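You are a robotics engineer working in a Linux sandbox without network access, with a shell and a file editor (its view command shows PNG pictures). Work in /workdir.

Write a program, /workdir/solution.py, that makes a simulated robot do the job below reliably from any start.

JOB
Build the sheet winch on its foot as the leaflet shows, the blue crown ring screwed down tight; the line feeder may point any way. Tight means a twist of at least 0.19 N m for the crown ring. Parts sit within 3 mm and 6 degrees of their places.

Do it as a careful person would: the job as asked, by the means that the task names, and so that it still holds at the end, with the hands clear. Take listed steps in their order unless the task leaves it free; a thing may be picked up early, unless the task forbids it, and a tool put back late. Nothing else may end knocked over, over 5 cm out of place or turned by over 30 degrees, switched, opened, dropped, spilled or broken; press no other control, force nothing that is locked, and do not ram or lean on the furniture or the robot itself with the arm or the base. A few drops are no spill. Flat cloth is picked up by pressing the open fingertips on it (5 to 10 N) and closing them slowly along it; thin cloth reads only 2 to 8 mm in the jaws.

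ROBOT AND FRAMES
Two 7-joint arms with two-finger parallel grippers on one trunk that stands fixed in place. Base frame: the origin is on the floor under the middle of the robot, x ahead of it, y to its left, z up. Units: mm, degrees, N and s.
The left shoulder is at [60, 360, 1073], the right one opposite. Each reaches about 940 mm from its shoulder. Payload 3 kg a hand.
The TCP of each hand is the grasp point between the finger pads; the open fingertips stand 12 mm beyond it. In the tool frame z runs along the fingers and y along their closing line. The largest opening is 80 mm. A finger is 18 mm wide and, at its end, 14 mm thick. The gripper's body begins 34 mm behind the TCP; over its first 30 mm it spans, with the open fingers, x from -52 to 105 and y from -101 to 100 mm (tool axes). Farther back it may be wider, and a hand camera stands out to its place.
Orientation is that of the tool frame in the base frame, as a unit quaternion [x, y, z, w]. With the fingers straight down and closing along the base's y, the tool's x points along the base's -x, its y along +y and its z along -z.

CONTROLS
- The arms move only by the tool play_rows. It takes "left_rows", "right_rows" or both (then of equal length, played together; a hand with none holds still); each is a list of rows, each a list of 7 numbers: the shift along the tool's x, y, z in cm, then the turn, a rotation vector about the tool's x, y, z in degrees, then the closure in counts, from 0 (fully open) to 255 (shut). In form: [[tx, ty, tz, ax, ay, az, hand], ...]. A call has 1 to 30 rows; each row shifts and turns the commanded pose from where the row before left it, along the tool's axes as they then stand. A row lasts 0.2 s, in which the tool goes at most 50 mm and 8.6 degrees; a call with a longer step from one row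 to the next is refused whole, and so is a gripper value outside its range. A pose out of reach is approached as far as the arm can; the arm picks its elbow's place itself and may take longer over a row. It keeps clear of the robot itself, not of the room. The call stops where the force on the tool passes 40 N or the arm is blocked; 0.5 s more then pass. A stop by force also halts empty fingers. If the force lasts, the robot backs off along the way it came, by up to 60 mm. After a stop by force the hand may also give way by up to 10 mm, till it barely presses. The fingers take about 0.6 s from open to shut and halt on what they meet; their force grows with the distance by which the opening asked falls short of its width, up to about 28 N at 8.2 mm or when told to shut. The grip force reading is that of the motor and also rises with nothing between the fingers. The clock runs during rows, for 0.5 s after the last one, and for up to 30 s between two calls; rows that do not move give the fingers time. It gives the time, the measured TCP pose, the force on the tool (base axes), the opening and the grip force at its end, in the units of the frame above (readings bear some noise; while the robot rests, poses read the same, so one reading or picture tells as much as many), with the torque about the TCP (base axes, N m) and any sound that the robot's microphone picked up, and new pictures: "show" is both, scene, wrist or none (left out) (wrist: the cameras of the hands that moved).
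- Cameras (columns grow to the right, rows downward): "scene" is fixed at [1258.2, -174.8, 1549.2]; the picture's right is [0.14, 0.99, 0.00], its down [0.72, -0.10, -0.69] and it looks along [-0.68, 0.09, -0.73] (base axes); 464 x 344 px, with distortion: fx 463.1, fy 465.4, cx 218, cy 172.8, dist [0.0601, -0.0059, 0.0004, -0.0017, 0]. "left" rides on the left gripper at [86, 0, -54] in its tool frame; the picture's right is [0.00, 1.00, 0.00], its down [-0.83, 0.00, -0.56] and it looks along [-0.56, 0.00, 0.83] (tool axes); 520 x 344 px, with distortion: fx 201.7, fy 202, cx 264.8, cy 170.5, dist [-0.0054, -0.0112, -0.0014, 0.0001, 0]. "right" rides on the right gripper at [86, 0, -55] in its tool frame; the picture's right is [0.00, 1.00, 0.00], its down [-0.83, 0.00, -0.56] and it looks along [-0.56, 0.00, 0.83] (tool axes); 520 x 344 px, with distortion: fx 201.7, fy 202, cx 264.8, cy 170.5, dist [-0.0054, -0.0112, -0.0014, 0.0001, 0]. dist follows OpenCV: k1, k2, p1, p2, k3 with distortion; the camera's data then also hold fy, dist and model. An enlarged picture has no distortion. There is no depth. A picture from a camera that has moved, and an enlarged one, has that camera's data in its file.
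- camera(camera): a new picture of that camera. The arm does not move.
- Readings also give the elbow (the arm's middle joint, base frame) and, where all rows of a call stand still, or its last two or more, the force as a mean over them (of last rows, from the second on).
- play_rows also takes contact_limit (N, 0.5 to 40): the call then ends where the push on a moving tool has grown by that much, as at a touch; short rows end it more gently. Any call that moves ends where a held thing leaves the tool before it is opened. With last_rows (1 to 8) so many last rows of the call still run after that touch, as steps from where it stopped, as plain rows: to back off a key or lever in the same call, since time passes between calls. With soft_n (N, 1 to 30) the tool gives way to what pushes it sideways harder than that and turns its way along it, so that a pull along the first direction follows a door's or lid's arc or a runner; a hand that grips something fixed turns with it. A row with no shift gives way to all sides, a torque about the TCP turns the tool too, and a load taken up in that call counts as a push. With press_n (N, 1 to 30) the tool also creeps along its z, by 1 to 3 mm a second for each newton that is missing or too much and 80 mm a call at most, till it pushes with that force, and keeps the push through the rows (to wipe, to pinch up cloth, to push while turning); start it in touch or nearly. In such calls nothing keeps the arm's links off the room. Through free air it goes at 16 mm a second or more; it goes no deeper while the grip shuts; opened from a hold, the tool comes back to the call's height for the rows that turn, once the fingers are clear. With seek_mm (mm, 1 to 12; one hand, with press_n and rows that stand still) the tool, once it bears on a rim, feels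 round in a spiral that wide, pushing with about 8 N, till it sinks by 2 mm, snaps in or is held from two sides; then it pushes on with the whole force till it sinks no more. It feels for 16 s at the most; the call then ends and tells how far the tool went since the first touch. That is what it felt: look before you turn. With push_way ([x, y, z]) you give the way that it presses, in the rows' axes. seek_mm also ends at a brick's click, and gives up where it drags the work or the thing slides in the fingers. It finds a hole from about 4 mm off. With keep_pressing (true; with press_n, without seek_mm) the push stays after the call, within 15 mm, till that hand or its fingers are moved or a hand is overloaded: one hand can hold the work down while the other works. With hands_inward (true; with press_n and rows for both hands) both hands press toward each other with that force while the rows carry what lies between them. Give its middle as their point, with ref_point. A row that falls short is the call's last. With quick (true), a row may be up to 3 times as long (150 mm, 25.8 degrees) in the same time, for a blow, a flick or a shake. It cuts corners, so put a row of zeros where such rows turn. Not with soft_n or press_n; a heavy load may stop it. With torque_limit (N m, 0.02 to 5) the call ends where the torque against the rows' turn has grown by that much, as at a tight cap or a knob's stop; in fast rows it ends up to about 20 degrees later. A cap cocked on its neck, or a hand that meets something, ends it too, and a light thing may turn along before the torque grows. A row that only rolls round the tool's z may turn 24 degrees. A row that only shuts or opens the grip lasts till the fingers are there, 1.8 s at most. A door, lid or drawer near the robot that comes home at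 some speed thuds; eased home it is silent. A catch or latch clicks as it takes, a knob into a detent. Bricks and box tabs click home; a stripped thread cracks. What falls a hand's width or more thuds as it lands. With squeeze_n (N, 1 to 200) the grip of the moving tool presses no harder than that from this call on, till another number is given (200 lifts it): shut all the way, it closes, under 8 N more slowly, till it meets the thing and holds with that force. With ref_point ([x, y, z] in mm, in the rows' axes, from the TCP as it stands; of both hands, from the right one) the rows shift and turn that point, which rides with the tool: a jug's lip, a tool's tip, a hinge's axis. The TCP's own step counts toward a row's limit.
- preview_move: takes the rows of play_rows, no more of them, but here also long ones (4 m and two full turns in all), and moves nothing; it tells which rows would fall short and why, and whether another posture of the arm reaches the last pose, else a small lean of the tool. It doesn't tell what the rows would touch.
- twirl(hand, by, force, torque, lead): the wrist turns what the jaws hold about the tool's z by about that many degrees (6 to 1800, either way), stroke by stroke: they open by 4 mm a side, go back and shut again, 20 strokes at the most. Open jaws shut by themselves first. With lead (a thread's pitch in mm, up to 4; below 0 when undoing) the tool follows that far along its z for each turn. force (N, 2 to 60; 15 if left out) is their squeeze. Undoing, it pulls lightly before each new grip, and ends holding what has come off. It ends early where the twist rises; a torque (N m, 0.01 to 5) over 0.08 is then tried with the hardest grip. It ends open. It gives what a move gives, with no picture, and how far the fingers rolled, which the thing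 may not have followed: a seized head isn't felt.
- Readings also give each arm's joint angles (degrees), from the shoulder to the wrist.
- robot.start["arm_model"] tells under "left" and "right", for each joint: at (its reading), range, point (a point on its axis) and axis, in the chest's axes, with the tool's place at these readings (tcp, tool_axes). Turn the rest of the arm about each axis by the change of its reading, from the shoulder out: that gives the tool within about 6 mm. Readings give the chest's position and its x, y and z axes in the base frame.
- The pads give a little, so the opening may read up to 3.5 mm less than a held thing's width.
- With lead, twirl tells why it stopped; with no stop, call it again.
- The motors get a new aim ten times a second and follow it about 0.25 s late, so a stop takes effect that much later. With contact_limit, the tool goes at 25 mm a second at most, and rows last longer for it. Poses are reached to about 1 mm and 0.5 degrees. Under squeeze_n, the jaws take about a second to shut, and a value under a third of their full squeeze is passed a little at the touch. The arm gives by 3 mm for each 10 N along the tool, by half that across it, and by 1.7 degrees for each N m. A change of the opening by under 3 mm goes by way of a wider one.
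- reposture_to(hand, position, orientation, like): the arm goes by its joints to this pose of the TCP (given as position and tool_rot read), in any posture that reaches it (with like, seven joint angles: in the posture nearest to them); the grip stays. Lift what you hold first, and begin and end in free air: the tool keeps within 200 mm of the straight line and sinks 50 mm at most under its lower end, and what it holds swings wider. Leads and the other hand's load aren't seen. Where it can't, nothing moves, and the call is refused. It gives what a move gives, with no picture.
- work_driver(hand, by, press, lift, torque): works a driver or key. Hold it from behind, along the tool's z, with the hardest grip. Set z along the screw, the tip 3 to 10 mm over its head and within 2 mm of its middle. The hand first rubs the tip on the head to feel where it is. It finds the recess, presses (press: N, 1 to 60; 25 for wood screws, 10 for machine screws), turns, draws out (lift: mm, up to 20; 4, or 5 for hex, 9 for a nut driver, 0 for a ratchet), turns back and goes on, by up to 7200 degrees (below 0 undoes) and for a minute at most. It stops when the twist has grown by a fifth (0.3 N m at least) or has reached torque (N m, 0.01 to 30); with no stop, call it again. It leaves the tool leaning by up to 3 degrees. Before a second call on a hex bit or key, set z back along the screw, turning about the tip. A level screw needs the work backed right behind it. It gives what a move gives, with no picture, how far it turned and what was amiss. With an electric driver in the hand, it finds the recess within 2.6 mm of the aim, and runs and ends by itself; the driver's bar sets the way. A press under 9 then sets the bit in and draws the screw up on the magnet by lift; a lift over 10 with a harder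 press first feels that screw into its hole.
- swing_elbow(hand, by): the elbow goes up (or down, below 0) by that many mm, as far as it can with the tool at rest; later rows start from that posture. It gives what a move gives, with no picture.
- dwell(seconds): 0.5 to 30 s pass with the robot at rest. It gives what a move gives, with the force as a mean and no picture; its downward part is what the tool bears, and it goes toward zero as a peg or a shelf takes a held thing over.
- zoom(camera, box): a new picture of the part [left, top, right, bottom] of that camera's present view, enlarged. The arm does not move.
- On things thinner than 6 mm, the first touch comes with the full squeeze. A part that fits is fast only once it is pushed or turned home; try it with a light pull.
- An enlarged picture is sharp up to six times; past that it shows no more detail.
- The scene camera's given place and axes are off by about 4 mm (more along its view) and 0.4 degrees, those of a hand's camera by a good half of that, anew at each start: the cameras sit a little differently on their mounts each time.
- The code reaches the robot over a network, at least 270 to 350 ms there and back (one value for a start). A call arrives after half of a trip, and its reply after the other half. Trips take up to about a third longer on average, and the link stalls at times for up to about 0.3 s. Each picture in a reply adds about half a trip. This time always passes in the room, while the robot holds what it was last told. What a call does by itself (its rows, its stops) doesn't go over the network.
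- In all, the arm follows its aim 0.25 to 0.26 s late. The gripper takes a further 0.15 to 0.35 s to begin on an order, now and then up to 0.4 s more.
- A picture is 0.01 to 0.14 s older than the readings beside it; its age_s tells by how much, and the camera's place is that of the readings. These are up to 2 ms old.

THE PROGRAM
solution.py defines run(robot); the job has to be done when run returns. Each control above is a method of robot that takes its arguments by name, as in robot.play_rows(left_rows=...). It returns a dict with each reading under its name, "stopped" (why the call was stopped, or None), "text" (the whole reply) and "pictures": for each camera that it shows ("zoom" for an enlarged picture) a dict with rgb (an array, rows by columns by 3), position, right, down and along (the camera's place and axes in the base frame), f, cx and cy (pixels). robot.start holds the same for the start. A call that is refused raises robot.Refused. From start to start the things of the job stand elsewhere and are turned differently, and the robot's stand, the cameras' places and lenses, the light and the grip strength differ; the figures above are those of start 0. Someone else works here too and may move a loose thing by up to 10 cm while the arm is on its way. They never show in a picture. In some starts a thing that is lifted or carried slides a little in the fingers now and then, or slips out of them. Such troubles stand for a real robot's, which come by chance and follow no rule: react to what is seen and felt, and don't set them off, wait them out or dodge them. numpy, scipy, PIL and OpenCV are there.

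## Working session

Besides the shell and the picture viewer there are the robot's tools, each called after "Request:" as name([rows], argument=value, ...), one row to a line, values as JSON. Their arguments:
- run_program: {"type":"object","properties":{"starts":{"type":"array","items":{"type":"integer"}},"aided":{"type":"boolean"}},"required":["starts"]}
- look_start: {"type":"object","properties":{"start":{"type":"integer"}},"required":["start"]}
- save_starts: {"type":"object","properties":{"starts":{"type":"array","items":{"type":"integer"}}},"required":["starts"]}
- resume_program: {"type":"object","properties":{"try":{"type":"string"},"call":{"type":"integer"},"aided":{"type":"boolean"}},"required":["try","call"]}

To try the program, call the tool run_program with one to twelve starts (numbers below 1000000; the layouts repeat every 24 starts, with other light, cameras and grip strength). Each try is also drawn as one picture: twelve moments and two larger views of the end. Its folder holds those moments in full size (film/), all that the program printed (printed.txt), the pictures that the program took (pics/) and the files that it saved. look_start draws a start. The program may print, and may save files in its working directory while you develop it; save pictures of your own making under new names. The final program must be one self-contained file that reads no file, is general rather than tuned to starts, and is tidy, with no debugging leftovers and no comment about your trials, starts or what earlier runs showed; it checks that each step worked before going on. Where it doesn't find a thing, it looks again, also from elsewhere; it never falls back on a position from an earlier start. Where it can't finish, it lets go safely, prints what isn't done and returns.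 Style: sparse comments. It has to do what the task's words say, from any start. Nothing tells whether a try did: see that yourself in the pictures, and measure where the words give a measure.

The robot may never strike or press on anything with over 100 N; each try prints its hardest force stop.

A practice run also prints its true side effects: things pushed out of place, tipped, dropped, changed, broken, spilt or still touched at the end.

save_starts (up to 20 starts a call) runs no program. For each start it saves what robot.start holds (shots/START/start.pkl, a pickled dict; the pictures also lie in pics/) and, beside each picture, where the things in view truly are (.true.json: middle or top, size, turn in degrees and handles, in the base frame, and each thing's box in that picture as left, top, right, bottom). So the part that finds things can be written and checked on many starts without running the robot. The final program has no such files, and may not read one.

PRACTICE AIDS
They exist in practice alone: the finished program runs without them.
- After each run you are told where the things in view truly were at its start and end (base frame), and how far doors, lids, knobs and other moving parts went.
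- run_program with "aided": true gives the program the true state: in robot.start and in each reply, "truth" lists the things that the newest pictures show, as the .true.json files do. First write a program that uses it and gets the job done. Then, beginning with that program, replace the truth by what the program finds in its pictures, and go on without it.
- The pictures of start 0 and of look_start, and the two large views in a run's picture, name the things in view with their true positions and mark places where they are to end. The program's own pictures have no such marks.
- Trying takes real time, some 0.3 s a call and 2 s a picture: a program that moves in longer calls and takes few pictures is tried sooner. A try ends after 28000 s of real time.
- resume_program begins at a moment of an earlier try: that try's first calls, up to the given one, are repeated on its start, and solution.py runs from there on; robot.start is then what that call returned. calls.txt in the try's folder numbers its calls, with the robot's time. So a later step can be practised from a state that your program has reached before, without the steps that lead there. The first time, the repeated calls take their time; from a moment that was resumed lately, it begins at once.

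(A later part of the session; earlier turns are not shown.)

```bash
cd /workdir; cat dev/p6_job.py
```

```text
# ---------------------------------------------------------------- the job

POST = Kind("post", [Tube(0, 13, 0, 148.2)], 13, 149)
POST_TOP, CROWN_HOME, LEAD, TWIST = 148.2, 141, 1.5, 0.3
# Each part with its seat in the foot's frame: the offset from the post and the height of its underside.
STEPS = [(PIN, -37, 12), (PIN, 37, 12), (GEAR, -37, 22), (GEAR, 37, 22), (THRUST, 0, 41), (CAGE, 0, 49),
         (SPACER, 0, 71), (CAGE, 0, 81), (DRUM, 0, 24), (JAW, 0, 104), (FEEDER, 0, 131), (SHAFT, 0, 22),
         (CROWN, 0, 145)]


class Builder:
    def __init__(self, robot):
        self.robot = robot
        self.arms = [Arm(robot, "right"), Arm(robot, "left")]
        self.active = self.arms[0]
        self.foot = self.bench = None
        self.around, self.loose, self.built, self.tried = [], [], [], []
        self.first_pictures, self.first_things = {}, []
        self.handled = None
        self.tight = False

    def things(self, but=None):
        return [thing for thing in (self.foot, *self.around, *self.loose, *self.built) if thing and thing is not but]

    def inset(self, place):
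        """How far a place lies within the part of the bench that the things first stood on."""
        if self.bench is None:
            return 320 - norm((place - self.foot.place)[:2])
        return cv2.pointPolygonTest(self.bench, tuple(place[:2]), True)

    def other(self, arm):
        return self.arms[arm is self.arms[0]]

    # -------- moving

    def park(self, arm):
        pose = tool_pose([360, -350 * arm.sign, 1290], [0, 0, 0])
        if norm(arm.aim[:3, 3] - pose[:3, 3]) > 10:
            self.travel(arm, pose)

    def use(self, arm):
        self.park(self.other(arm))
        self.active = arm

    def travel(self, arm, goal):
        """Up, across and down, as high as the hand and its load need."""
        balls = hand_balls(round(max(arm.opening, 80 * (1 - arm.closure / 255))))
        if arm.held:
            balls = np.vstack([balls, np.pad(arm.held.rim(), ((0, 0), (0, 1)))])
        ways = []
        for height in range(900, 1250, 25):
            corners = raised(np.array([arm.aim, goal]), height)
            joints, room = arm.solve(corners)
            path = np.linspace(joints[0] + arm.joints - arm.solve(arm.aim[None])[0][0], joints[1], 50)
            centres = apply(arm.forward(path)[0], balls[:, :3])
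            gap = min(gaps(centres, balls[:, 3], self.things(), 25).min(), centres[..., 2].min() - TABLE - 70,
                      link_gaps(arm, path, self.things(), 35).min() - 10)
            ways.append((gap - 100 * (room.min() < 0), corners, joints[1]))
            if ways[-1][0] >= 25:
                break
        _, corners, joints = max(ways, key=lambda way: way[0])
        arm.go(corners[0])
        arm.swing(corners[1], joints)
        near = gaps(apply(np.linspace(corners[1], goal, 8), balls[:, :3]), balls[:, 3], self.things(), 9).min() < 7
        arm.go(goal, **({"contact_limit": 10} if near else {}))

    def face(self, arm, tool):
        """Goes to a place to look from, and takes the fingers out of the picture."""
        self.travel(arm, tool)
        if arm.closure:
            arm.fingers(80)

    def view(self, arm, thing, bearing, slope=30, distance=260, margin=20):
        """A picture of a thing from about this bearing (the hand's yaw) and slope from the vertical, or None."""
        angles = grid(circling(24), [0], np.arange(-20, 56, 8))
        tools = tool_pose(np.zeros(3), angles)
        cameras, things = tools @ CAMERA, self.things(thing)
        tools = raised(shifted(tools, thing.centre - distance * cameras[:, :3, 2] - cameras[:, :3, 3]), 925)
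        costs = np.abs((angles[:, 0] - bearing + 180) % 360 - 180) / 15 + np.abs(180 - slant(cameras) - slope) / 4
        costs += reach_costs(arm, tools, things) + np.where(hand_gaps(tools, 80, things, 30) > 20, 0, np.inf)
        best = np.argsort(costs)[:25]
        costs = costs[best] + [25 * hidden(thing.face() + UP, (tool @ CAMERA)[:3, 3], things).mean() for tool in tools[best]]
        if not np.isfinite(costs.min()):
            return None
        self.face(arm, tools[best[costs.argmin()]])
        return arm.look(thing.rim(), margin)

    # -------- finding

    def missing(self):
        """The kind of each part whose place is not known."""
        needed, known = [step[0] for step in STEPS], [thing.kind for thing in self.loose + self.built]
        return [kind for kind in PARTS for _ in range(needed.count(kind) - known.count(kind))]

    def look_over(self, shift):
        pictures = {}
        for arm in (self.active, self.other(self.active)):
            self.use(arm)
            for x, yaw, tilt in ((450, 0, 22), (610, 180 * arm.sign, 22), (780, 180 * arm.sign, 32)):
                tool = tool_pose(np.zeros(3), [yaw, 0, tilt])
                eye = (x + shift[0], -arm.sign * (140 + shift[1]), 1170)
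                self.face(arm, shifted(tool, eye - (tool @ CAMERA)[:3, 3]))
                for left, top in product((65, 255), (0, 112)):
                    pictures[eye, left, top] = arm.picture([left, top, left + 200, top + 132])
        return pictures

    def survey(self):
        """Looks over the whole bench with both hand cameras, and from other places while something is missing."""
        self.loose = [thing for thing in self.loose if thing is not self.handled]
        if self.handled and self.handled.kind in set(self.missing()) - {SHAFT}:
            self.loose += self.study(self.handled, 0.35)
        for shift in ((0, 0), (25, 70), (-25, -70)):
            taken = self.look_over(shift)
            pictures = list(taken.values())
            if not (all(arm.foot for arm in self.arms) or self.find_foot(pictures)):
                continue
            overhead = Overhead(pictures, self.foot.place, 540)
            self.around, self.loose = ([thing for thing in group if self.in_place(thing, pictures)]
                                       for group in (self.around, self.loose))
            if not self.find_surroundings(overhead):
                continue
            if SHAFT in self.missing():
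                self.find_shaft(pictures)
            if taken.keys() == self.first_pictures.keys():
                self.find_moved([picture.news(self.first_pictures[key]) for key, picture in taken.items()])
            for kind in dict.fromkeys(self.missing()):
                self.find_upright(overhead, kind, 0.35 if kind is PIN and not any(shift) else 0.28)
            if not self.first_pictures:
                self.first_pictures, self.first_things = taken, self.things()
                rims = np.vstack([thing.rim() for thing in self.things()])
                self.bench = cv2.convexHull(rims[rims[:, 2] < TABLE + 5, :2].astype(np.float32))
            if not self.missing():
                return
        if not self.first_pictures:
            raise Lost("the foot, the leaflet or the parts block is not in sight")

    def in_place(self, thing, pictures):
        others = self.things(thing)
        seen = refine(thing, pictures, [0.7, 0.7, 0, 0, 0, 0], others, rounds=5)
        return seen.match > 0.28 and off_colour(seen, pictures, others) < 0.15

    def find_foot(self, pictures):
        """Finds the foot, and measures it closely with each hand camera, which it also serves to calibrate."""
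        found = Overhead(pictures, (650, 0), 520).find(FOOT, standing(np.arange(0, 180, 3)), 4, [])
        if not found:
            return False
        self.foot = found[0]
        for arm in (self.active, self.other(self.active)):
            self.use(arm)
            views, fingers = [], []
            for bearing, slope, opening in ((0, 38, 80), (70, 30, 50), (130, 22, 24), (195, 5, 80)):
                views += filter(None, [self.view(arm, self.foot, bearing * arm.sign, slope, 380, 0)])
                if opening < 80:
                    arm.fingers(opening)
                    fingers.append(arm.look(apply(arm.pose, Pads(opening).lines[:, :3]), 8, 6))
            foot = calibrate(arm, self.foot, views, fingers)
            if foot.match < 0.35:
                return False
            arm.foot = foot
        self.foot = self.active.foot
        return True

    def fixture(self, kind):
        return next((thing for thing in self.around if thing.kind is kind), None)

    def find_surroundings(self, overhead):
        def facing(guess):
            to_foot, to_robot = apply(inverse(guess.pose), np.array([self.foot.place, [0, 0, TABLE]]))[:, 1]
            return -400 < to_foot < -100 and to_robot < 0

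        yaw = rotation_vector(self.foot.pose[:3, :3])[2]
        for kind, yaws, match, plausible in ((LEAFLET, yaw + grid([0, 180], np.arange(-12, 13, 1.5)).sum(1), 0.4, facing),
                                             (BLOCK, circling(120), 0.3, bool),
                                             (PUMP, [0], 0.2, lambda guess: norm(guess.place - self.foot.place) > 300)):
            if not self.fixture(kind):
                found = [fit for fit in overhead.find(kind, standing(yaws), 8, self.things(), plausible) if fit.match > match]
                self.around += found[:1] or [thing for thing in self.first_things if thing.kind is kind]
        return self.fixture(LEAFLET) and self.fixture(BLOCK)

    def find_shaft(self, pictures):
        """Looks for the shaft in its hole in the parts block."""
        guess = Thing(SHAFT, self.fixture(BLOCK).pose @ frame([10, 0, 4]))
        seen = refine(guess, pictures, [1, 1, 0, 0, 0, 0], self.things(), rounds=6)
        if seen.match < 0.36:
            views = self.views(guess)
            seen = refine(guess, views, [1.5, 1.5, 0, 0, 0, 0], self.things())
        self.loose += [seen] * (seen.match > 0.3)

    def find_upright(self, overhead, kind, match):
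        """Adds the parts of a kind that lie as they were laid out. All that is not plain to see gets a close look."""
        count = self.missing().count(kind) * (kind is not SHAFT)
        if not count:
            return
        guesses = overhead.find(kind, RING_RESTS if kind is FEEDER else standing(), count + 3 + 6 * (kind is PIN), self.things(),
                                lambda guess: self.inset(guess.place) > -130)[:count + 3]
        sure = [guess for guess in guesses[:count] if guess.match > 0.36 and kind is not FEEDER and not self.first_pictures]
        self.loose += sure
        studied = []
        for guess in guesses:
            if len(sure) + sum(part.match > 0.42 for part in studied) < count and not clashes(guess, sure + studied):
                studied += self.study(guess, match)
        self.loose += sorted(studied, key=lambda part: -part.match)[:count - len(sure)]

    def find_moved(self, news):
        """Looks for missing parts, however they lie, where the bench has changed since it was first seen."""
        steps = np.arange(-450, 451, 6)
        spots = grid(steps, steps, [12, 42, 70, 98, 126, 154]) + self.foot.place
        low = spots[:, 2] < TABLE + 20
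        near = np.min([thing.distance(spots, 20) for thing in self.things() if thing.kind is not LEAFLET], axis=0) < 20
        spots = spots[low | near]
        spots = spots[[self.inset(spot) > -130 for spot in spots]]
        for _ in range(6):
            if not self.missing():
                return
            news = [picture.without([thing for thing in self.things() if thing not in self.first_things]) for picture in news]
            merits = newness(spots, news)
            spot = spots[np.argmax(merits * np.where(spots[:, 2] < TABLE + 20, 1, 0.7))]
            if merits.max() < 0.04:
                return
            spots = spots[norm(spots - spot) > 35]
            views = self.views(Thing(SPOT, frame(spot)), 15 + max(np.hypot(kind.radius, kind.height / 2) for kind in self.missing()))
            fits = filter(None, (hunt(kind, spot, views, news, self.things()) for kind in set(self.missing())))
            self.loose += sorted(fits, key=lambda fit: fit.match)[-1:]

    def views(self, thing, margin=30):
        """Close views from three sides."""
        arm = min(self.arms, key=lambda arm: norm(arm.shoulder - thing.place) - 100 * (arm is self.active))
        self.use(arm)
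        return list(filter(None, (self.view(arm, thing, bearing * arm.sign, 28, 260, margin) for bearing in (20, 110, 200))))

    def study(self, guess, match=0.27):
        """Measures a part's whole pose from close by. Returns a list that holds it, or is empty if it is not there."""
        views, others = self.views(guess), self.things()
        seen = (fit_feeder if guess.kind is FEEDER else fit_round)(guess, views, others)
        return [seen] if seen.match > match and off_colour(seen, views, others) < 0.15 else []

    # -------- handling

    def take(self, part, pick):
        arm, grip, others = pick.arm, pick.grip, self.things(part)
        self.use(arm)
        self.tried.append(pick)
        self.handled = part
        posed, tool = Thing(part.kind, pick.pose), pick.tool
        way = unit(UP - tool[2, 1] * tool[:3, 1])
        depth = np.clip((posed.rim() @ way).max() - tool[:3, 3] @ way + 14, 10, 45)
        arm.fingers(grip.opening)
        self.travel(arm, shifted(tool, (depth + 22) * way))
        picture = arm.look(posed.rim())
        # A single view of a shiny rod on its side tells less than the three that it was found in.
        shift = 0.3 if part.kind in RODS and part.lying else 2
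        spread = [2, 2, 0.7, 1.5, 1.5, 1.5] if part.kind is FEEDER else [shift, shift, 0, 0, 0, shift * yaw_spread(posed) / 6]
        seen = refine(posed, [picture], spread, others)
        if seen.match - off_colour(seen, [picture], others) < 0.2:
            raise Trouble(f"the {part.kind.name} is not where it was")
        tool = seen.pose @ grip.tool
        for gap in (depth + 4, 5, 0):
            if arm.creep(shifted(tool, gap * way), 6) and (gap or norm((arm.pose - tool)[:3, 3]) > 2.5):
                raise Trouble(f"the fingers met something on their way to the {part.kind.name}")
        arm.expect(arm.fingers(0))
        if abs(arm.opening + 1 - grip.width) > 3:
            arm.fingers(grip.opening)
            raise Trouble(f"the fingers missed the {part.kind.name}")
        self.loose.remove(part)
        held = inverse(arm.pose) @ seen.pose
        arm.held = Thing(part.kind, shifted(held, [0, inverse(grip.tool)[1, 3] - held[1, 3], 0]))
        arm.expect(arm.move(shifted(arm.aim, 30 * way), 8))

    def look_in_hand(self, arm):
        """Measures how the part sits between the fingers. Returns how far its edges have moved."""
        picture = arm.look(apply(arm.pose, arm.held.rim()), 15)
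        before = Thing(arm.held.kind, picture.tool @ arm.held.pose)
        pivot = frame(apply(picture.tool, 5 * UP[None])[0]) @ turn("z", arm.angles(arm.pose)[0])
        yaw = float(before.kind is FEEDER or before.lying)
        seen = refine(before, [picture], [0.6, 0.3, 0.5, 0.5, 0.7, yaw], self.things(), pivot)
        pitches = np.arange(-40.0, 41, 10) if seen.match < 0.3 and before.kind is not PIN else [0.0]
< truncated lines 279-295 >
...(3):
            costs, (drop,) = goal.costs(arm, arm.held.kind, [arm.grip()], self.things(), 1.5 if goal.entry else 5)
            if np.isinf(costs).all():
                raise Trouble(f"the {arm.held.kind.name} cannot reach its place as it is held")
            pose = goal.poses[costs.argmin()]
            over = shifted(pose @ arm.grip().tool, (goal.entry + 18) * UP)
            if norm((over - arm.pose)[:3, 3]) > 15 or np.abs(over - arm.pose)[:3, :3].max() > 0.15:
                self.travel(arm, over)
            if self.look_in_hand(arm) < 4:
                return pose, drop
        raise Trouble(f"the {arm.held.kind.name} is not as it was between the fingers")

    def release(self, arm):
        arm.held = None
        arm.expect(arm.fingers(arm.opening + 10))
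        arm.go(shifted(arm.aim, 40 * UP))

    def lower(self, arm, pose, entry, drop):
        """Lowers the held part along its guide; if it catches, lifts it again and returns False."""
        tool, aim = pose @ arm.grip().tool, drop or -5

        def height():
            return (arm.pose @ arm.held.pose)[2, 3] - pose[2, 3]

        stopped = (arm.creep(shifted(tool, (entry + 9) * UP), 6) or arm.creep(shifted(tool, (entry + 3) * UP), 6)
                   or arm.creep(shifted(tool, aim * UP), 8, 2.7))
        if stopped and arm.opening > 5 and max(entry - 4, drop + 3) < height() < entry + 4:
            arm.play([arm.aim] * 3, press_n=5 if drop else 9, seek_mm=4, push_way=(-UP @ arm.pose[:3, :3]).tolist())
            if drop + 2 < height() < entry - 3:
                arm.creep(shifted(arm.pose, (aim - height()) * UP), 8, 2.7)
        if arm.opening < 5:
            raise Trouble(f"the {arm.held.kind.name} slipped out")
        # A shaft that binds deep in its bore rights itself and slides home once it is let go.
        if height() < (50 if arm.held.kind is SHAFT else drop + np.clip(entry / 2, 2.5, 4.5)):
            return True
        arm.expect(arm.move(shifted(arm.pose, (entry + 18 - height()) * UP), 8))
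        return False

    def insert(self, arm, goal):
        for _ in range(3):
            pose, drop = self.hover(arm, goal)
            if self.lower(arm, pose, goal.entry, drop):
                self.release(arm)
                return pose
        raise Trouble(f"the {arm.held.kind.name} does not go into its place")

    def set_down(self, arm, pose):
        """Lowers the held part over this pose until it touches, and lets go."""
        tool = pose @ arm.grip().tool
        if not arm.creep(shifted(tool, 6 * UP), 4):
            arm.creep(shifted(tool, -6 * UP), 3, 2.7)
        self.release(arm)

    def free_spots(self, rests, part):
        """These poses of a part, moved to roomy spots of bare bench that both arms reach well."""
        spots = apply(self.foot.pose, grid(np.arange(-300, 301, 10), np.arange(-300, 301, 10), [0]))
        room = np.min([[self.inset(spot) + 10 for spot in spots],
                       *(thing.distance(spots + 5 * UP, 130) for thing in self.things(part))], axis=0)
        room -= norm(Thing(part.kind, rests[0]).rim()[:, :2]).max()
        merit = np.where(room > 5, np.minimum(room, 40) - 0.08 * norm(spots[:, :2] - [500, 0]), -np.inf)
        poses = []
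        while len(poses) < 4 * len(rests) and np.isfinite(merit.max()):
            spot = spots[merit.argmax()]
            merit[norm(spots - spot) < 70] = -np.inf
            poses.extend(shifted(rests, spot * [1, 1, 0]))
        return np.array(poses)

    def routes(self, part, goal_for, instead_of=None, cramped=False):
        things = self.things(instead_of or part)
        options = [pick for arm in self.arms for pick in picks(arm, part, things, self.tried, cramped)]
        return routes(options, part.kind, goal_for, things)

    def routes_aside(self, part, rests, instead_of=None, cramped=False):
        goal = Goal(self.free_spots(rests, instead_of or part))
        return self.routes(part, lambda arm: goal, instead_of, cramped) if len(goal.poses) else []

    def plan_aside(self, part, wanted):
        """A pick and a pose on bare bench for a part. A `wanted` one goes where it can be taken onward, if it can."""
        ways = rests_aside(part.kind)
        for cramped in (False, True):
            fallback = None
            for index, rests in enumerate(ways):
                for _, pick, pose in self.routes_aside(part, rests, None, cramped)[:24:3]:
                    moved = Thing(part.kind, pose)
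                    if (not wanted or self.routes(moved, self.seat, part)
                            or any(self.routes_aside(moved, handier, part) for handier in ways[:index])):
                        return pick, pose
                    fallback = fallback or (pick, pose)
            if fallback:
                return fallback
        return None

    def set_aside(self, part, wanted=False):
        """Moves a part to bare bench. Returns whether there was a way."""
        plan = self.plan_aside(part, wanted)
        if not plan:
            return False
        pick, pose = plan
        self.take(part, pick)
        centre = frame(Thing(part.kind, pose).centre)
        pose, _ = self.hover(pick.arm, Goal(centre @ turn("z", np.array([0.0, -10, 10])) @ inverse(centre) @ pose))
        self.set_down(pick.arm, pose)
        seen = self.study(Thing(part.kind, pose))
        if not seen:
            raise Trouble(f"the {part.kind.name} is not where it was set down")
        self.loose += seen
        return True

    # -------- building

    def seat(self, arm):
        """The goal of the next part, as this arm sees the foot."""
        kind, x, z = STEPS[len(self.built)]
        poses = arm.foot.pose @ frame([x, 0, z]) @ (FINE_SPINS if x else SPINS)
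        return Goal(poses, {PIN: 22, GEAR: 39}.get(kind, POST_TOP) - z, None if x else Thing(POST, arm.foot.pose))

    def seated(self, part, but=None):
        """Looks whether a part sits in this pose, from other sides too if it does not seem so."""
        arm, others = self.active, self.things(but)
        bearing = arm.angles(arm.aim)[0]
        for side in (0, 100, -100):
            for view in filter(None, [self.view(arm, part, bearing + side, 45, 220)]):
                seen = refine(part, [view], [0.25, 0.25, 2, 0, 0, 3 * (part.kind is FEEDER)], others, part.pose)
                # The top of a bare pin and the rim of the flange can pass for the circles of a gear.
                there = seen.match > 0.24 and shows_teeth(seen, view, others) if part.kind is GEAR else seen.match > 0.32
                if there and abs(seen.place[2] - part.place[2]) < 2.5 and off_colour(seen, [view], others) < 0.2:
                    return True
        return False

    def advance(self):
        """Fits the next part, or else moves what stands in the way of that."""
        kind = STEPS[len(self.built)][0]
        parts = [thing for thing in self.loose if thing.kind is kind]
        if not parts:
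            for feeder in self.loose:
                if feeder.kind is FEEDER and not self.tried and self.set_aside(feeder):
                    break
            raise Lost(f"the {kind.name} is not in sight")
        on_foot = [thing for thing in self.loose if self.foot.distance(thing.rim() * [1, 1, 0] + (TABLE + 6) * UP, 1).min() < -3]
        parts = [part for part in parts if part in on_foot] or parts
        seat = self.seat(self.active).poses[0]
        for part in parts:
            if norm(part.place - seat[:3, 3]) < 2.5 and slant(part.pose) < 6:
                self.loose.remove(part)
                return self.count_in(part)
        for thing in self.loose:
            on_part = any(covers(thing, part) and not covers(part, thing) for part in parts)
            if thing not in parts and (on_part or thing in on_foot):
                return self.make_way(thing, wanted=False)
        plans = ([(*route, part) for part in parts for route in self.routes(part, self.seat)[:1]]
                 or [(*route, part) for part in parts for route in self.routes(part, self.seat, cramped=True)[:1]])
        if not plans:
            return self.make_way(parts[0], wanted=True)
        _, pick, _, part = min(plans, key=lambda plan: plan[0])
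        self.take(part, pick)
        part = Thing(kind, self.insert(pick.arm, self.seat(pick.arm)))
        if not self.seated(part):
            raise Trouble(f"the {kind.name} does not sit in its place")
        self.count_in(part)

    def count_in(self, part):
        self.built.append(part)
        self.tried.clear()

    def make_way(self, part, wanted):
        """Lays a part where it is handier, or else moves a neighbour that hems it in, or else pushes it clear."""
        if self.set_aside(part, wanted):
            return
        gaps_to = {thing: thing.distance(part.rim(), 99).min() for thing in self.loose if thing.kind is not SHAFT}
        near = [thing for thing in sorted(gaps_to, key=gaps_to.get) if thing is not part and gaps_to[thing] < 80]
        rest = [thing for thing in self.things(part) if thing not in near]
        if any(picks(arm, part, rest, [], True) for arm in self.arms) and any(map(self.set_aside, near)):
            return
        self.handled = part
        self.shove(part)
        raise Trouble(f"no grip suits the {part.kind.name}")

    def shove(self, part):
        """Pushes a part with the fingertips: to where it can be taken, or else toward the robot and away from the post."""
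        def cost(way):
            end = (part.centre + way[2])[:2]
            repeats = sum(norm((way[0].tool - earlier.tool)[:3, 3]) < 12 for earlier in self.tried)
            return way[0].cost + 60 * repeats + 0.5 * norm(end - [450, 0]) - min(norm(end - self.foot.place[:2]), 170)

        def frees(way):
            moved = Thing(part.kind, shifted(part.pose, way[2]))
            return any(picks(arm, moved, things, [], False) for arm in self.arms)

        things = self.things(part)
        ways = sorted((way for arm in self.arms for way in shoves(arm, part, things)
                       if self.inset(part.centre + way[2]) > min(self.inset(part.centre), 0)), key=cost)
        if not ways:
            return
        pick, shift, _ = next(filter(frees, ways[:20]), ways[0])
        arm = pick.arm
        self.tried.append(pick)
        self.use(arm)
        arm.fingers(0)
        self.travel(arm, shifted(pick.tool, 40 * UP))
        self.loose.remove(part)
        if not arm.creep(shifted(pick.tool, 4 * UP), 6):
            arm.creep(pick.tool, 4)
            arm.creep(shifted(arm.pose, shift), 8)
        arm.go(shifted(arm.aim, 40 * UP))

    def twirl(self, height, **options):
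        """Turns the crown ring, which sits at this height on the post. Returns the robot's reply."""
        grip = GRIPS[CROWN][1]
        seats = {arm: arm.foot.pose @ frame(height * UP) @ SPINS for arm in self.arms}
        costs = {arm: stand_costs(arm, seats[arm], [grip], self.things(self.built[-1])) for arm in self.arms}
        arm = min(self.arms, key=lambda arm: costs[arm].min() - 5 * (arm is self.active))
        tool = seats[arm][costs[arm].argmin()] @ grip.tool
        self.use(arm)
        arm.fingers(grip.opening + 6)
        self.travel(arm, shifted(tool, 35 * UP))
        for gap in (20, 5, 0):
            arm.expect(arm.creep(shifted(tool, gap * UP), 6))
        reply = arm.read(self.robot.twirl(hand=arm.side, lead=LEAD * np.sign(options["by"]), **options))
        arm.aim = arm.pose
        arm.fingers(72)
        arm.go(shifted(arm.aim, 40 * UP))
        return reply

    def tighten(self):
        """Screws the crown ring down, sees that it is home, and then that it takes the twist without turning."""
        home = Thing(CROWN, self.active.foot.pose @ frame(CROWN_HOME * UP))
        self.twirl(STEPS[-1][2] - 1, by=1400, torque=TWIST)
        if not self.seated(home, self.built[-1]):
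            self.twirl(CROWN_HOME + 2, by=-1200)
            raise Trouble("the crown ring does not run down its thread")
        for _ in range(4):
            reply = self.twirl(CROWN_HOME, by=360, torque=TWIST)
            if "torque asked for" in (reply["stopped"] or "") and abs(reply["fingers rolled"]) < 30:
                self.tight = True
                return
        raise Trouble("the crown ring does not get tight")

    def free_hand(self):
        """Sets down what the hand still holds, on bare bench or else where it came from."""
        arm = self.active
        arm.aim = arm.pose
        arm.play([arm.aim] * 3)
        if arm.held and arm.opening > 5:
            part = Thing(arm.held.kind, arm.pose @ arm.held.pose)
            as_held = shifted(part.pose, np.r_[-part.centre[:2], TABLE - part.rim()[:, 2].min()])
            pose = self.tried[-1].pose
            for rests in (*rests_aside(part.kind), turn("z", circling(18)) @ as_held):
                poses = self.free_spots(rests, part)
                costs = stand_costs(arm, poses, [arm.grip()], self.things()) if len(poses) else np.array(np.inf)
                if np.isfinite(costs.min()):
                    pose = poses[costs.argmin()]
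                    break
            self.travel(arm, shifted(pose @ arm.grip().tool, 30 * UP))
            self.look_in_hand(arm)
            self.set_down(arm, pose)
        arm.held = None

    def recover(self):
        """Frees the hand, sees whether the part has got into its seat after all, and looks over the bench."""
        self.free_hand()
        if len(self.built) < len(STEPS):
            kind = STEPS[len(self.built)][0]
            astray = self.tried and kind is not FEEDER and self.handled.kind is kind and self.handled not in self.loose
            if astray and norm((self.active.pose[:3, 3] - self.foot.place)[:2]) < 200:
                part = Thing(kind, self.seat(self.active).poses[0])
                if self.seated(part):
                    self.count_in(part)
            self.survey()

    def run(self):
        trouble, tries = Trouble("nothing has been seen yet"), 0
        while not self.tight and tries < 10:
            count = len(self.built)
            try:
                if trouble:
                    self.recover()
                trouble = self.advance() if len(self.built) < len(STEPS) else self.tighten()
            except (Trouble, self.robot.Refused) as error:
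                trouble = error
            tries = 0 if len(self.built) > count else tries + (4 if isinstance(trouble, Lost) else 1)
        for last in (self.free_hand, *(partial(self.park, arm) for arm in self.arms)):
            try:
                last()
            except (Trouble, self.robot.Refused) as error:
                print("While clearing the hands:", error)
        if not self.tight:
            left = [kind.name for kind, _, _ in STEPS[len(self.built):]]
            print(f"Not done: {', '.join(left + ['tightening the crown ring'])}. Last trouble: {trouble}")


def run(robot):
    Builder(robot).run()
```

```bash
cd /workdir; cat dev/p4_arm.py dev/p5_plan.py
```

```text
# ---------------------------------------------------------------- arms

# Balls of the forearm: share of the way from the wrist to the elbow, offset along the wrist's axis, radius.
FOREARM = np.array([[0, 20, 46], [0, -35, 50], [0, -85, 48], [0.18, -85, 38], [0.36, -60, 45], [0.58, 0, 60], [0.8, 0, 62]])
LINK_RADII = np.r_[FOREARM[:, 2], 50, 46]


class Arm:
    """One arm: its kinematics, its readings and the pose that it was last told."""

    def __init__(self, robot, side):
        self.robot, self.side = robot, side
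        self.sign = 1 if side == "right" else -1
        start = robot.start
        model = start["arm_model"][side]
        chest = frame(start["chest position"], np.transpose(start["chest axes"]))
        self.zero = np.array(model["at"])
        self.limits = np.array(model["range"]).T
        self.pivots = apply(chest, np.array(model["point"]))
        self.axes = np.array(model["axis"]) @ chest[:3, :3].T
        self.zero_tool = chest @ frame(model["tcp"], np.transpose(model["tool_axes"]))
        self.shoulder = self.pivots[0]
        self.closure = 0
        self.mount_error = np.eye(4)
        self.lens = start["pictures"][side]
        self.foot = self.held = None
        self.bias = np.zeros(3)
        self.read(start)
        self.aim = self.pose

    def read(self, reply):
        side = self.side
        self.reply = reply
        self.pose = frame(reply[side + "_position"] + self.bias, Rotation.from_quat(reply[side + "_tool_rot"]).as_matrix())
        self.force = np.array(reply.get(side + "_mean force", reply[side + "_wrist_force"]))
        self.opening = reply[side + "_opening"]
        self.joints = np.array(reply[side + "_joint angles"])
        return reply

    def angles(self, poses):
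        """Yaw, lean and tilt, with the yaw wound into the wrist's range."""
        axes = DOWN @ poses[..., :3, :3]
        angles = np.degrees(np.stack([np.arctan2(axes[..., 0, 1], axes[..., 1, 1]), np.arcsin(np.clip(axes[..., 2, 1], -1, 1)),
                                      np.arctan2(-axes[..., 2, 0], axes[..., 2, 2])], -1))
        low = 70 * self.sign - 180
        angles[..., 0] = (angles[..., 0] - low) % 360 + low
        return angles

    def forward(self, joints):
        pose = np.tile(np.eye(4), (len(joints), 1, 1))
        pivots, axes = [], []
        for i, (pivot, axis) in enumerate(zip(self.pivots, self.axes)):
            pivots.append(pose[:, :3, :3] @ pivot + pose[:, :3, 3])
            axes.append(pose[:, :3, :3] @ axis)
            rotation = spin(np.outer(joints[:, i] - self.zero[i], axis))
            pose = pose @ frame(pivot - rotation @ pivot, rotation)
        return pose @ self.zero_tool, np.stack(pivots, 1), np.stack(axes, 1)

    def links(self, joints):
        """Centres of the balls that stand for the forearm and the wrist."""
        tools, pivots, axes = self.forward(joints)
        wrist, elbow = pivots[:, 5:6], pivots[:, 3:4]
        forearm = wrist + FOREARM[:, :1] * (elbow - wrist) + FOREARM[:, 1:2] * axes[:, 5:6]
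        return np.concatenate([forearm, apply(tools, np.outer([-235, -175], UP))], 1)

    def solve(self, poses):
        """Joint angles with the elbow straight up, and the degrees left to the nearest limit."""
        way = poses[:, :3, 3] - 220 * poses[:, :3, 2] - self.shoulder
        joints = np.tile([0.0, 20, 0, 100, 0, 60, 0], (len(poses), 1))
        joints[:, 0] = self.sign * np.degrees(np.arctan2(way[:, 1], way[:, 0]))
        joints[:, 6] = joints[:, 0] - self.sign * self.angles(poses)[:, 0]
        for _ in range(14):
            at, pivots, axes = self.forward(joints)
            error = np.c_[(poses[:, :3, 3] - at[:, :3, 3]) / 300,
                          np.radians(rotation_vector(poses[:, :3, :3] @ at[:, :3, :3].transpose(0, 2, 1)))]
            rates = np.concatenate([np.cross(axes, at[:, None, :3, 3] - pivots) / 300, axes], 2)
            rates[:, 2] = 0
            square = rates.transpose(0, 2, 1) @ rates + 0.002 * np.eye(6)
            step = np.degrees(rates @ np.linalg.solve(square, error[..., None]))[..., 0]
            joints = np.clip(joints + step / np.maximum(1, np.abs(step).max(1, keepdims=True) / 25), *self.limits)
        room = np.minimum(joints - self.limits[0], self.limits[1] - joints)
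        room[:, 3] = np.minimum(joints[:, 3] - 30, room[:, 3])
        return joints, np.where(norm(error) < 0.01, room.min(1), -90)

    def play(self, poses, **options):
        """Runs the tool through these poses. Returns why it stopped, or None."""
        for first in range(0, len(poses), 30):
            rows = []
            for pose in poses[first:first + 30]:
                step = inverse(self.aim) @ pose
                rows.append([*(step[:3, 3] / 10).tolist(), *rotation_vector(step[:3, :3]).tolist(), self.closure])
                self.aim = pose
            reply = self.read(self.robot.play_rows(**{self.side + "_rows": rows}, **options))
            if reply["stopped"] or "press_n" in options or "soft_n" in options:
                self.aim = self.pose
            if reply["stopped"]:
                return reply["stopped"]
        return None

    def spaced(self, corners, step, ease=True):
        """Rows' poses along these corners, at most `step` mm apart."""
        corners = np.array(corners)
        values = np.c_[corners[:, :3, 3], self.angles(corners)]
        legs = np.diff(values, axis=0)
        ends = np.r_[0, np.cumsum(np.maximum(norm(legs[:, :3]) / step, np.abs(legs[:, 3:]).sum(1) / 8) + 1e-6)]
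        count = int(np.ceil(ends[-1])) + (2 if ease and ends[-1] > 1 else 0)
        weights = np.minimum(1, np.minimum(np.arange(count) + 1, count - np.arange(count)) / (3 if ease else 1))
        places = np.cumsum(weights) / weights.sum() * ends[-1]
        values = np.stack([np.interp(places, ends, column) for column in values.T], 1)
        return tool_pose(values[:, :3], values[:, 3:])

    def move(self, pose, step=40, **options):
        return self.play(self.spaced([self.aim, pose], step, ease=step > 10), **options)

    def set_opening(self, width):
        self.closure = int(np.clip(round(255 * (1 - width / 80)), 0, 255))

    def fingers(self, width, **options):
        self.set_opening(width)
        return self.play([self.aim] * 2, **options)

    def go(self, pose, **options):
        """A move through free air."""
        if norm(pose[:3, 3] - self.aim[:3, 3]) > 0.5 or norm(self.angles(pose) - self.angles(self.aim)) > 0.5:
            self.expect(self.move(pose, **options))
        if norm(pose[:3, 3] - self.pose[:3, 3]) > 10:
            self.aim = self.pose
            raise Trouble(f"the {self.side} arm fell short")

    def swing(self, pose, joints):
        """A long move through free air. It goes by the joints, since the elbow wanders in long rows."""
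        if np.abs(joints - self.joints).max() > 15:
            orientation = Rotation.from_matrix(pose[:3, :3]).as_quat().tolist()
            try:
                reply = self.read(self.robot.reposture_to(hand=self.side, position=(pose[:3, 3] - self.bias).tolist(),
                                                          orientation=orientation, like=joints.tolist()))
                self.aim = self.pose if reply["stopped"] else pose
                self.expect(reply["stopped"])
            except self.robot.Refused:
                count = 2 + int(np.abs(joints - self.joints) @ [0.4, 0.4, 0.4, 0.3, 0.15, 0.15, 0.13])
                self.expect(self.play(self.forward(np.linspace(self.joints, joints, count))[0]))
        self.go(pose)

    def grip(self):
        """The grip that it has on the held part."""
        return Grip(inverse(self.held.pose), self.opening + 1, play=9)

    def expect(self, stopped):
        if stopped:
            raise Trouble(f"the {self.side} arm stopped: {stopped}")

    def creep(self, pose, limit, step=4.5):
        """A short, guarded move that makes up for the arm's present lag."""
        lag = self.aim @ inverse(self.pose)
        lag = frame(self.aim[:3, 3] - self.pose[:3, 3] + pose[:3, 3], lag[:3, :3] @ pose[:3, :3])
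        return self.move(lag, step, contact_limit=limit)

    def picture(self, box):
        reply = self.robot.zoom(camera=self.side, box=[int(round(value)) for value in box])
        picture = Picture(reply["pictures"]["zoom"], self)
        # The tool's reading has a steady offset that the camera's place does not share.
        change = 0.2 * (picture.tool - self.pose)[:3, 3]
        self.bias, self.pose = self.bias + change, shifted(self.pose, change)
        return picture

    def look(self, points, margin=20, detail=2.6):
        """An enlarged picture round these points, with at most `detail` pixels to the millimetre."""
        local = apply(inverse(self.pose @ CAMERA), points)
        depth = np.maximum(local[:, 2:], 30)
        pixels = [self.lens["cx"], self.lens["cy"]] + self.lens["f"] * local[:, :2] / depth
        size = np.array(self.lens["rgb"].shape[1::-1])
        span = np.ptp(pixels, axis=0) + 2 * margin * self.lens["f"] / depth.mean()
        span = size * np.clip(max(*span / size, self.lens["f"] / depth.mean() / detail), 0.18, 1)
        low = np.clip((pixels.max(0) + pixels.min(0) - span) / 2, 0, size - span)
        return self.picture([*low, *low + span])


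# ---------------------------------------------------------------- planning

@dataclass(eq=False)
class Grip:
    """The tool's pose in a part's frame, the part's width there, and the room between it and the open fingers."""
    tool: np.ndarray
    width: float
    cost: float = 0
    play: float = 10

    @property
    def opening(self):
        return self.width + self.play


def pinch(tilt, floor, ahead=0):
    """Tool pose with the pads on the z axis and the fingers' lowest corner at the height `floor`."""
    cos, sin = np.cos(np.radians(tilt)), np.sin(np.radians(tilt))
    return tool_pose([7 * sin + ahead * cos, 0, floor + 12 * cos + 9 * abs(sin)], [0, 0, tilt])


def round_grips(width, floor, tilts=(-15, 0, 10, 20, 25, 30, 35, 42, 50), ahead=0, cost=0):
    return [Grip(pinch(tilt, floor, ahead), width, cost + 0.08 * abs(tilt - 5) + 0.2 * max(tilt - 30, 0)) for tilt in tilts]


def side_grips(width, heights, tilts=((0, -32), (0, -27), (0, 0), (180, 0), (180, 44), (180, 50))):
    """Grips across a part on its side, at these heights along its axis. The tilted ones can stand it up."""
    return [Grip(on_side(height, width) @ turn("z", float(yaw)) @ pinch(tilt, max(width / 2 - 9, 1.2)), width, 3)
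            for height, (yaw, tilt) in product(heights, tilts)]


def end_grips(kind, width, tilts=(0,)):
    """Grips on both ends of a part on its side."""
    lying = on_side(kind.height / 2, width) @ turn("z", 90.0)
    return [Grip(lying @ pinch(tilt, max(width / 2 - 9, 1.5), ahead), kind.height, 8) for tilt, ahead in grid(tilts, [-6, 0, 6])]


def on_side(height, width):
    """The frame of the bench, under this height of a part on its side, in the part's frame."""
    return inverse(frame([height, 0, width / 2]) @ turn("y", -90.0))


def jaw_rim_grips():
    """Grips across the whole jaw when it lies upside down."""
    return [Grip(overturn(JAW) @ pinch(tilt, floor), 76, 6 + floor / 4, 4) for tilt, floor in grid([-48, -40, -32, 0, 40, 48, 56], [8, 13])]


def feeder_grips():
    """Grips across the feeder's ring, its arm and its leg, from either face."""
    over = overturn(FEEDER)
    grips = []
    for tilt, side in grid(np.arange(-60, 61, 10), [0, 180]):
        cost = 0.08 * abs(tilt)
        grips += [Grip(face @ turn("z", side + spun) @ pinch(tilt, floor), 42, cost + abs(spun) / 30 + (floor > 0))
                  for face in (np.eye(4), over) for spun, floor in grid(np.arange(-54, 55, 18), [-2, 2])]
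        grips += [Grip(face @ frame([x, 0, 0]) @ turn("z", side) @ pinch(tilt, floor), 12.4, cost + 5)
                  for face, x, floor in ((np.eye(4), 37, -2), (over, 38, 2), (over, 43, 14), (over, 43, 21))]
    return grips


@lru_cache
def cramped_feeder_grips():
    """Leaning grips across the feeder's ring, and grips with one finger in its bore."""
    grips = []
    for face, side in product((np.eye(4), overturn(FEEDER)), (0, 180)):
        grips += [Grip(face @ turn("z", side + spun) @ frame(4 * UP) @ turn("x", lean) @ pinch(tilt, -3), 42, 10 + abs(lean) / 2, 6)
                  for spun, lean, tilt in grid(np.arange(-54, 55, 9), [-8, -4, 0, 4, 8], np.arange(-30, 31, 5))]
        grips += [Grip(face @ turn("z", way) @ frame([0, 15.5, 0]) @ turn("z", float(side)) @ pinch(tilt, 1.5), 10.9, 12, 6)
                  for way, tilt in grid(np.arange(-50, 231, 10), np.arange(-35, 36, 5))]
    return grips


GRIPS = {PIN: round_grips(10, 13, ahead=4) + round_grips(10, 16, ahead=4, cost=4),
         GEAR: round_grips(37, 2.5, ahead=4), THRUST: round_grips(50, 2),
         CAGE: round_grips(39.5, 6), SPACER: round_grips(37, 2), JAW: round_grips(44, 19.5) + jaw_rim_grips(),
         DRUM: round_grips(56.5, 56, (0, 15, 30, 40, 50)), SHAFT: round_grips(21, 128),
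         CROWN: round_grips(47.5, 4), FEEDER: feeder_grips()}
SIDE_GRIPS = {PIN: side_grips(10, (16, 20)) + end_grips(PIN, 10), SHAFT: side_grips(14, (85, 105)),
              JAW: round_grips(44, 19.5, (-50, -42, -35, 56), cost=3),
              **{kind: side_grips(GRIPS[kind][0].width, [kind.height / 2 + 3]) + end_grips(kind, GRIPS[kind][0].width)
                 for kind in (GEAR, THRUST, CAGE, SPACER, CROWN)}}
FINE_SPINS = turn("z", circling(120))
SPINS = FINE_SPINS[::4]


@lru_cache
def hand_balls(opening):
    return np.vstack([box.balls(radius) + [0, 0, 0, 2] for box, radius in BODY_BOXES]
                     + [box.balls(radius) for box, radius in finger_boxes(opening)])


def gaps(centres, radii, things, limit):
    """For each row of balls, the least gap to these things, cut off at `limit`."""
    least = np.full(len(centres), float(limit))
    for thing in things:
        least = np.minimum(least, (thing.distance(centres, limit + radii) - radii).min(1))
    return least


def hand_gaps(tools, opening, things, limit):
    balls = hand_balls(round(opening))
    return gaps(apply(tools, balls[:, :3]), balls[:, 3], things, limit)


def raised(poses, height):
    return shifted(poses, np.maximum(height - poses[..., 2, 3], 0)[..., None] * UP)


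def link_gaps(arm, joints, things, limit):
    centres = arm.links(joints)
    return np.minimum(gaps(centres, LINK_RADII, things, limit), (centres[..., 2] - LINK_RADII).min(1) - TABLE)


def reach_costs(arm, tools, things, slack=0):
    """Grows as the arm nears a joint's limit or a thing; infinite where it cannot stand."""
    joints, room = arm.solve(tools)
    gap = link_gaps(arm, joints, things, 40)
    return np.where((gap > 10 - slack) & (room > 3 - slack), 0.25 * np.maximum(25 - room, 0) + 0.3 * (40 - gap), np.inf)


def stand_costs(arm, poses, grips, things, lifts=0, slack=0):
    """For each pose of a part and each grip, the cost of coming down to it and rising from it."""
    tools = shifted(poses[:, None] @ np.array([grip.tool for grip in grips]), np.multiply.outer(lifts, UP)).reshape(-1, 4, 4)
    openings = np.tile([grip.opening for grip in grips], len(poses))
    overhangs = [thing for thing in things if thing.kind in PARTS and thing.rim()[:, 2].max() > TABLE + 110]
    costs = np.where(tools[:, 2, 2] < -0.4, 0.01 * np.abs(arm.angles(tools)[:, 0] - arm.angles(arm.aim)[0]), np.inf)
    for opening in np.unique(openings):
        balls, rows = hand_balls(round(opening)), np.flatnonzero((openings == opening) & np.isfinite(costs))
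        for batch in np.array_split(rows, 1 + len(rows) // 400) if len(rows) else ():
            lowest = (apply(tools[batch], balls[:, :3])[..., 2] - balls[:, 3]).min(1)
            gap = hand_gaps(tools[batch], opening, things, 12)
            for rise in (25, 50, 80):
                clear = np.flatnonzero(gap > -slack)
                gap[clear] = np.minimum(gap[clear], hand_gaps(shifted(tools[batch[clear]], rise * UP), opening, overhangs, 12))
            lack = np.maximum(0.9 - np.minimum(gap, lowest - TABLE), 0)
            costs[batch] += np.where(lack <= slack, 0.8 * (12 - gap) + 12 / np.maximum(gap, 1) + 20 * lack, np.inf)
    for stands in (tools, raised(tools, 990)):
        rows = np.flatnonzero(np.isfinite(costs))
        if len(rows):
            costs[rows] += reach_costs(arm, stands[rows], things, slack)
    return costs.reshape(len(poses), -1)


@dataclass
class Goal:
    """Where a part is to go: its poses, any of which will do, and how far above them its guide begins."""
    poses: np.ndarray
    entry: float = 0
    post: Thing = None

    def drop(self, grip):
        """How far above its seat the part must be let go, for the hand to stay clear of the post."""
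        if self.post is None:
            return 0
        drops = np.arange(self.entry, -2, -2).clip(0)
        clear = hand_gaps(shifted(self.poses[0] @ grip.tool, drops[:, None] * UP), grip.opening, [self.post], 9) > 2.5
        return drops[max(np.cumprod(clear).sum() - 1, 0)]

    def costs(self, arm, kind, grips, things, slack=0):
        """The cost for each of the poses and each grip, and for each grip the height at which it lets go."""
        drops = np.array([self.drop(grip) for grip in grips], float)
        costs = stand_costs(arm, self.poses, grips, things, drops, slack)
        for extra in (15, 30):
            stuck = np.flatnonzero(np.isinf(costs).all(0) & (drops + 7 <= self.entry))
            if len(stuck):
                drops[stuck] += 3
                costs[:, stuck] = extra + stand_costs(arm, self.poses, [grips[i] for i in stuck], things, drops[stuck], slack)
        costs[:, drops > np.clip(self.entry - 5, 0, 80)] = np.inf
        return costs + drops * (0.25 if kind in (DRUM, SHAFT) else 0.02), drops


@dataclass(eq=False)
class Pick:
    """A way to take a part; `pose` is the part's pose with the spin that suits the grip."""
    arm: Arm
    grip: Grip
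    pose: np.ndarray
    cost: float

    @property
    def tool(self):
        return self.pose @ self.grip.tool


def picks(arm, part, things, tried, cramped):
    """The ways in which an arm can take a part; `cramped` ones leave less room. Those like the ones `tried` cost more."""
    kind = part.kind
    tipped = kind in SIDE_GRIPS and 25 < slant(part.pose) < 155
    poses = part.pose[None] if kind is FEEDER else part.pose @ FINE_SPINS[::6 if tipped else 2]
    if kind in REVERSIBLE and tipped:
        poses = np.concatenate([poses, poses @ overturn(kind)])
    grips = GRIPS[kind] + SIDE_GRIPS.get(kind, []) * int(tipped)
    if cramped:
        if tipped and kind is not JAW:
            width, tilts = SIDE_GRIPS[kind][0].width, np.arange(-56, 57, 7)
            heights = np.arange(10, 120, 15) if kind is SHAFT else kind.height * np.array([0.5, 0.85])
            ends = side_grips(21, [133], grid([0, 180], tilts)) if kind is SHAFT else end_grips(kind, width, tilts)
            grips = grips + side_grips(width, heights, grid([0, 180], tilts)) + ends
        grips = [Grip(grip.tool, grip.width, grip.cost + 8, min(grip.play, 5)) for grip in grips] + (cramped_feeder_grips() if kind is FEEDER else [])
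    costs = stand_costs(arm, poses, grips, things, slack=1.2 * cramped)
    for earlier in tried:
        tools = poses[:, None] @ np.array([grip.tool for grip in grips])
        costs += 10 * (earlier.arm is arm) * (np.abs(tools - earlier.tool)[..., :3, :3].max((2, 3)) < 0.4)
    return [Pick(arm, grip, pose, cost + grip.cost) for grip, cost, pose in zip(grips, costs.min(0), poses[costs.argmin(0)])
            if np.isfinite(cost) and hand_gaps(grip.tool[None], grip.opening, [Thing(kind, np.eye(4))], 5)[0] > 1.2]


def routes(options, kind, goal_for, things):
    """For each arm and each pose of its goal, the best pick that gets a part there: (cost, pick, pose), best first."""
    found = []
    for arm in dict.fromkeys(pick.arm for pick in options):
        own, goal = [pick for pick in options if pick.arm is arm], goal_for(arm)
        costs = goal.costs(arm, kind, [pick.grip for pick in own], things)[0] + [pick.cost for pick in own]
        found += [(row.min(), own[row.argmin()], pose) for row, pose in zip(costs, goal.poses) if np.isfinite(row.min())]
    return sorted(found, key=lambda route: route[0])


def shoves(arm, part, things):
    """Ways to push a part along with the shut fingertips: (pick for the first pose, the tool's shift, the part's)."""
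    shut, rim = Grip(np.eye(4), 0, play=0), part.rim()
    tools = tool_pose(np.zeros(3), grid(circling(24), [-15, 0, 15], np.arange(-50, 51, 12.5)))
    tips = hand_balls(0)[hand_balls(0)[:, 2] > 0]
    centres = apply(tools, tips[:, :3])
    lows = (centres[..., 2] - tips[:, 3]).min(1)
    tools = shifted(tools, np.c_[part.centre[:2] - centres[..., :2].mean(1), rim[:, 2].min() + 2 - lows])
    ways = circle(1, 0, count=17)[1:] @ turn("z", np.degrees(np.arctan2(*part.pose[1::-1, 2])))[:3, :3].T
    for way in ways:
        leads = np.arange(100, 0, -2)
        line = np.r_[part.centre[:2], rim[:, 2].min() + 9] - np.outer(leads, way)
        starts = shifted(tools, -(8 + leads[np.argmax(part.distance(line, 20) < 12)]) * way)
        costs = stand_costs(arm, starts, [shut], [part, *things], slack=1.2)[:, 0]
        for run in range(10, 130, 15):
            rows = np.flatnonzero(np.isfinite(costs))
            if not len(rows) or min(thing.distance(rim + (run - 9) * way + UP, 1).min() for thing in things) < -1.5:
                break
            onward = stand_costs(arm, shifted(starts[rows], run * way), [shut], things, slack=1.2)[:, 0]
            costs[rows] = np.maximum(costs[rows], onward)
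            if run > 10 and np.isfinite(costs.min()):
                yield Pick(arm, shut, starts[costs.argmin()], costs.min()), run * way, (run - 9) * way


def rests_aside(kind):
    """Groups of poses in which a part can be set down, the handiest first."""
    yaws = circling(18)
    if kind is FEEDER:
        return [laid(kind, pitch, yaws) for pitch in (-19.5, 90, 180)]
    return [standing(yaws)] * (kind is not SHAFT) + [laid(kind, -side_pitch(kind), yaws)] * (kind in SIDE_GRIPS)


def covers(upper, lower):
    """Whether one thing is in the way of lifting another."""
    return upper.distance(lower.rim() + np.arange(6, 50, 3)[:, None, None] * UP, 1).min() < -1.5
```

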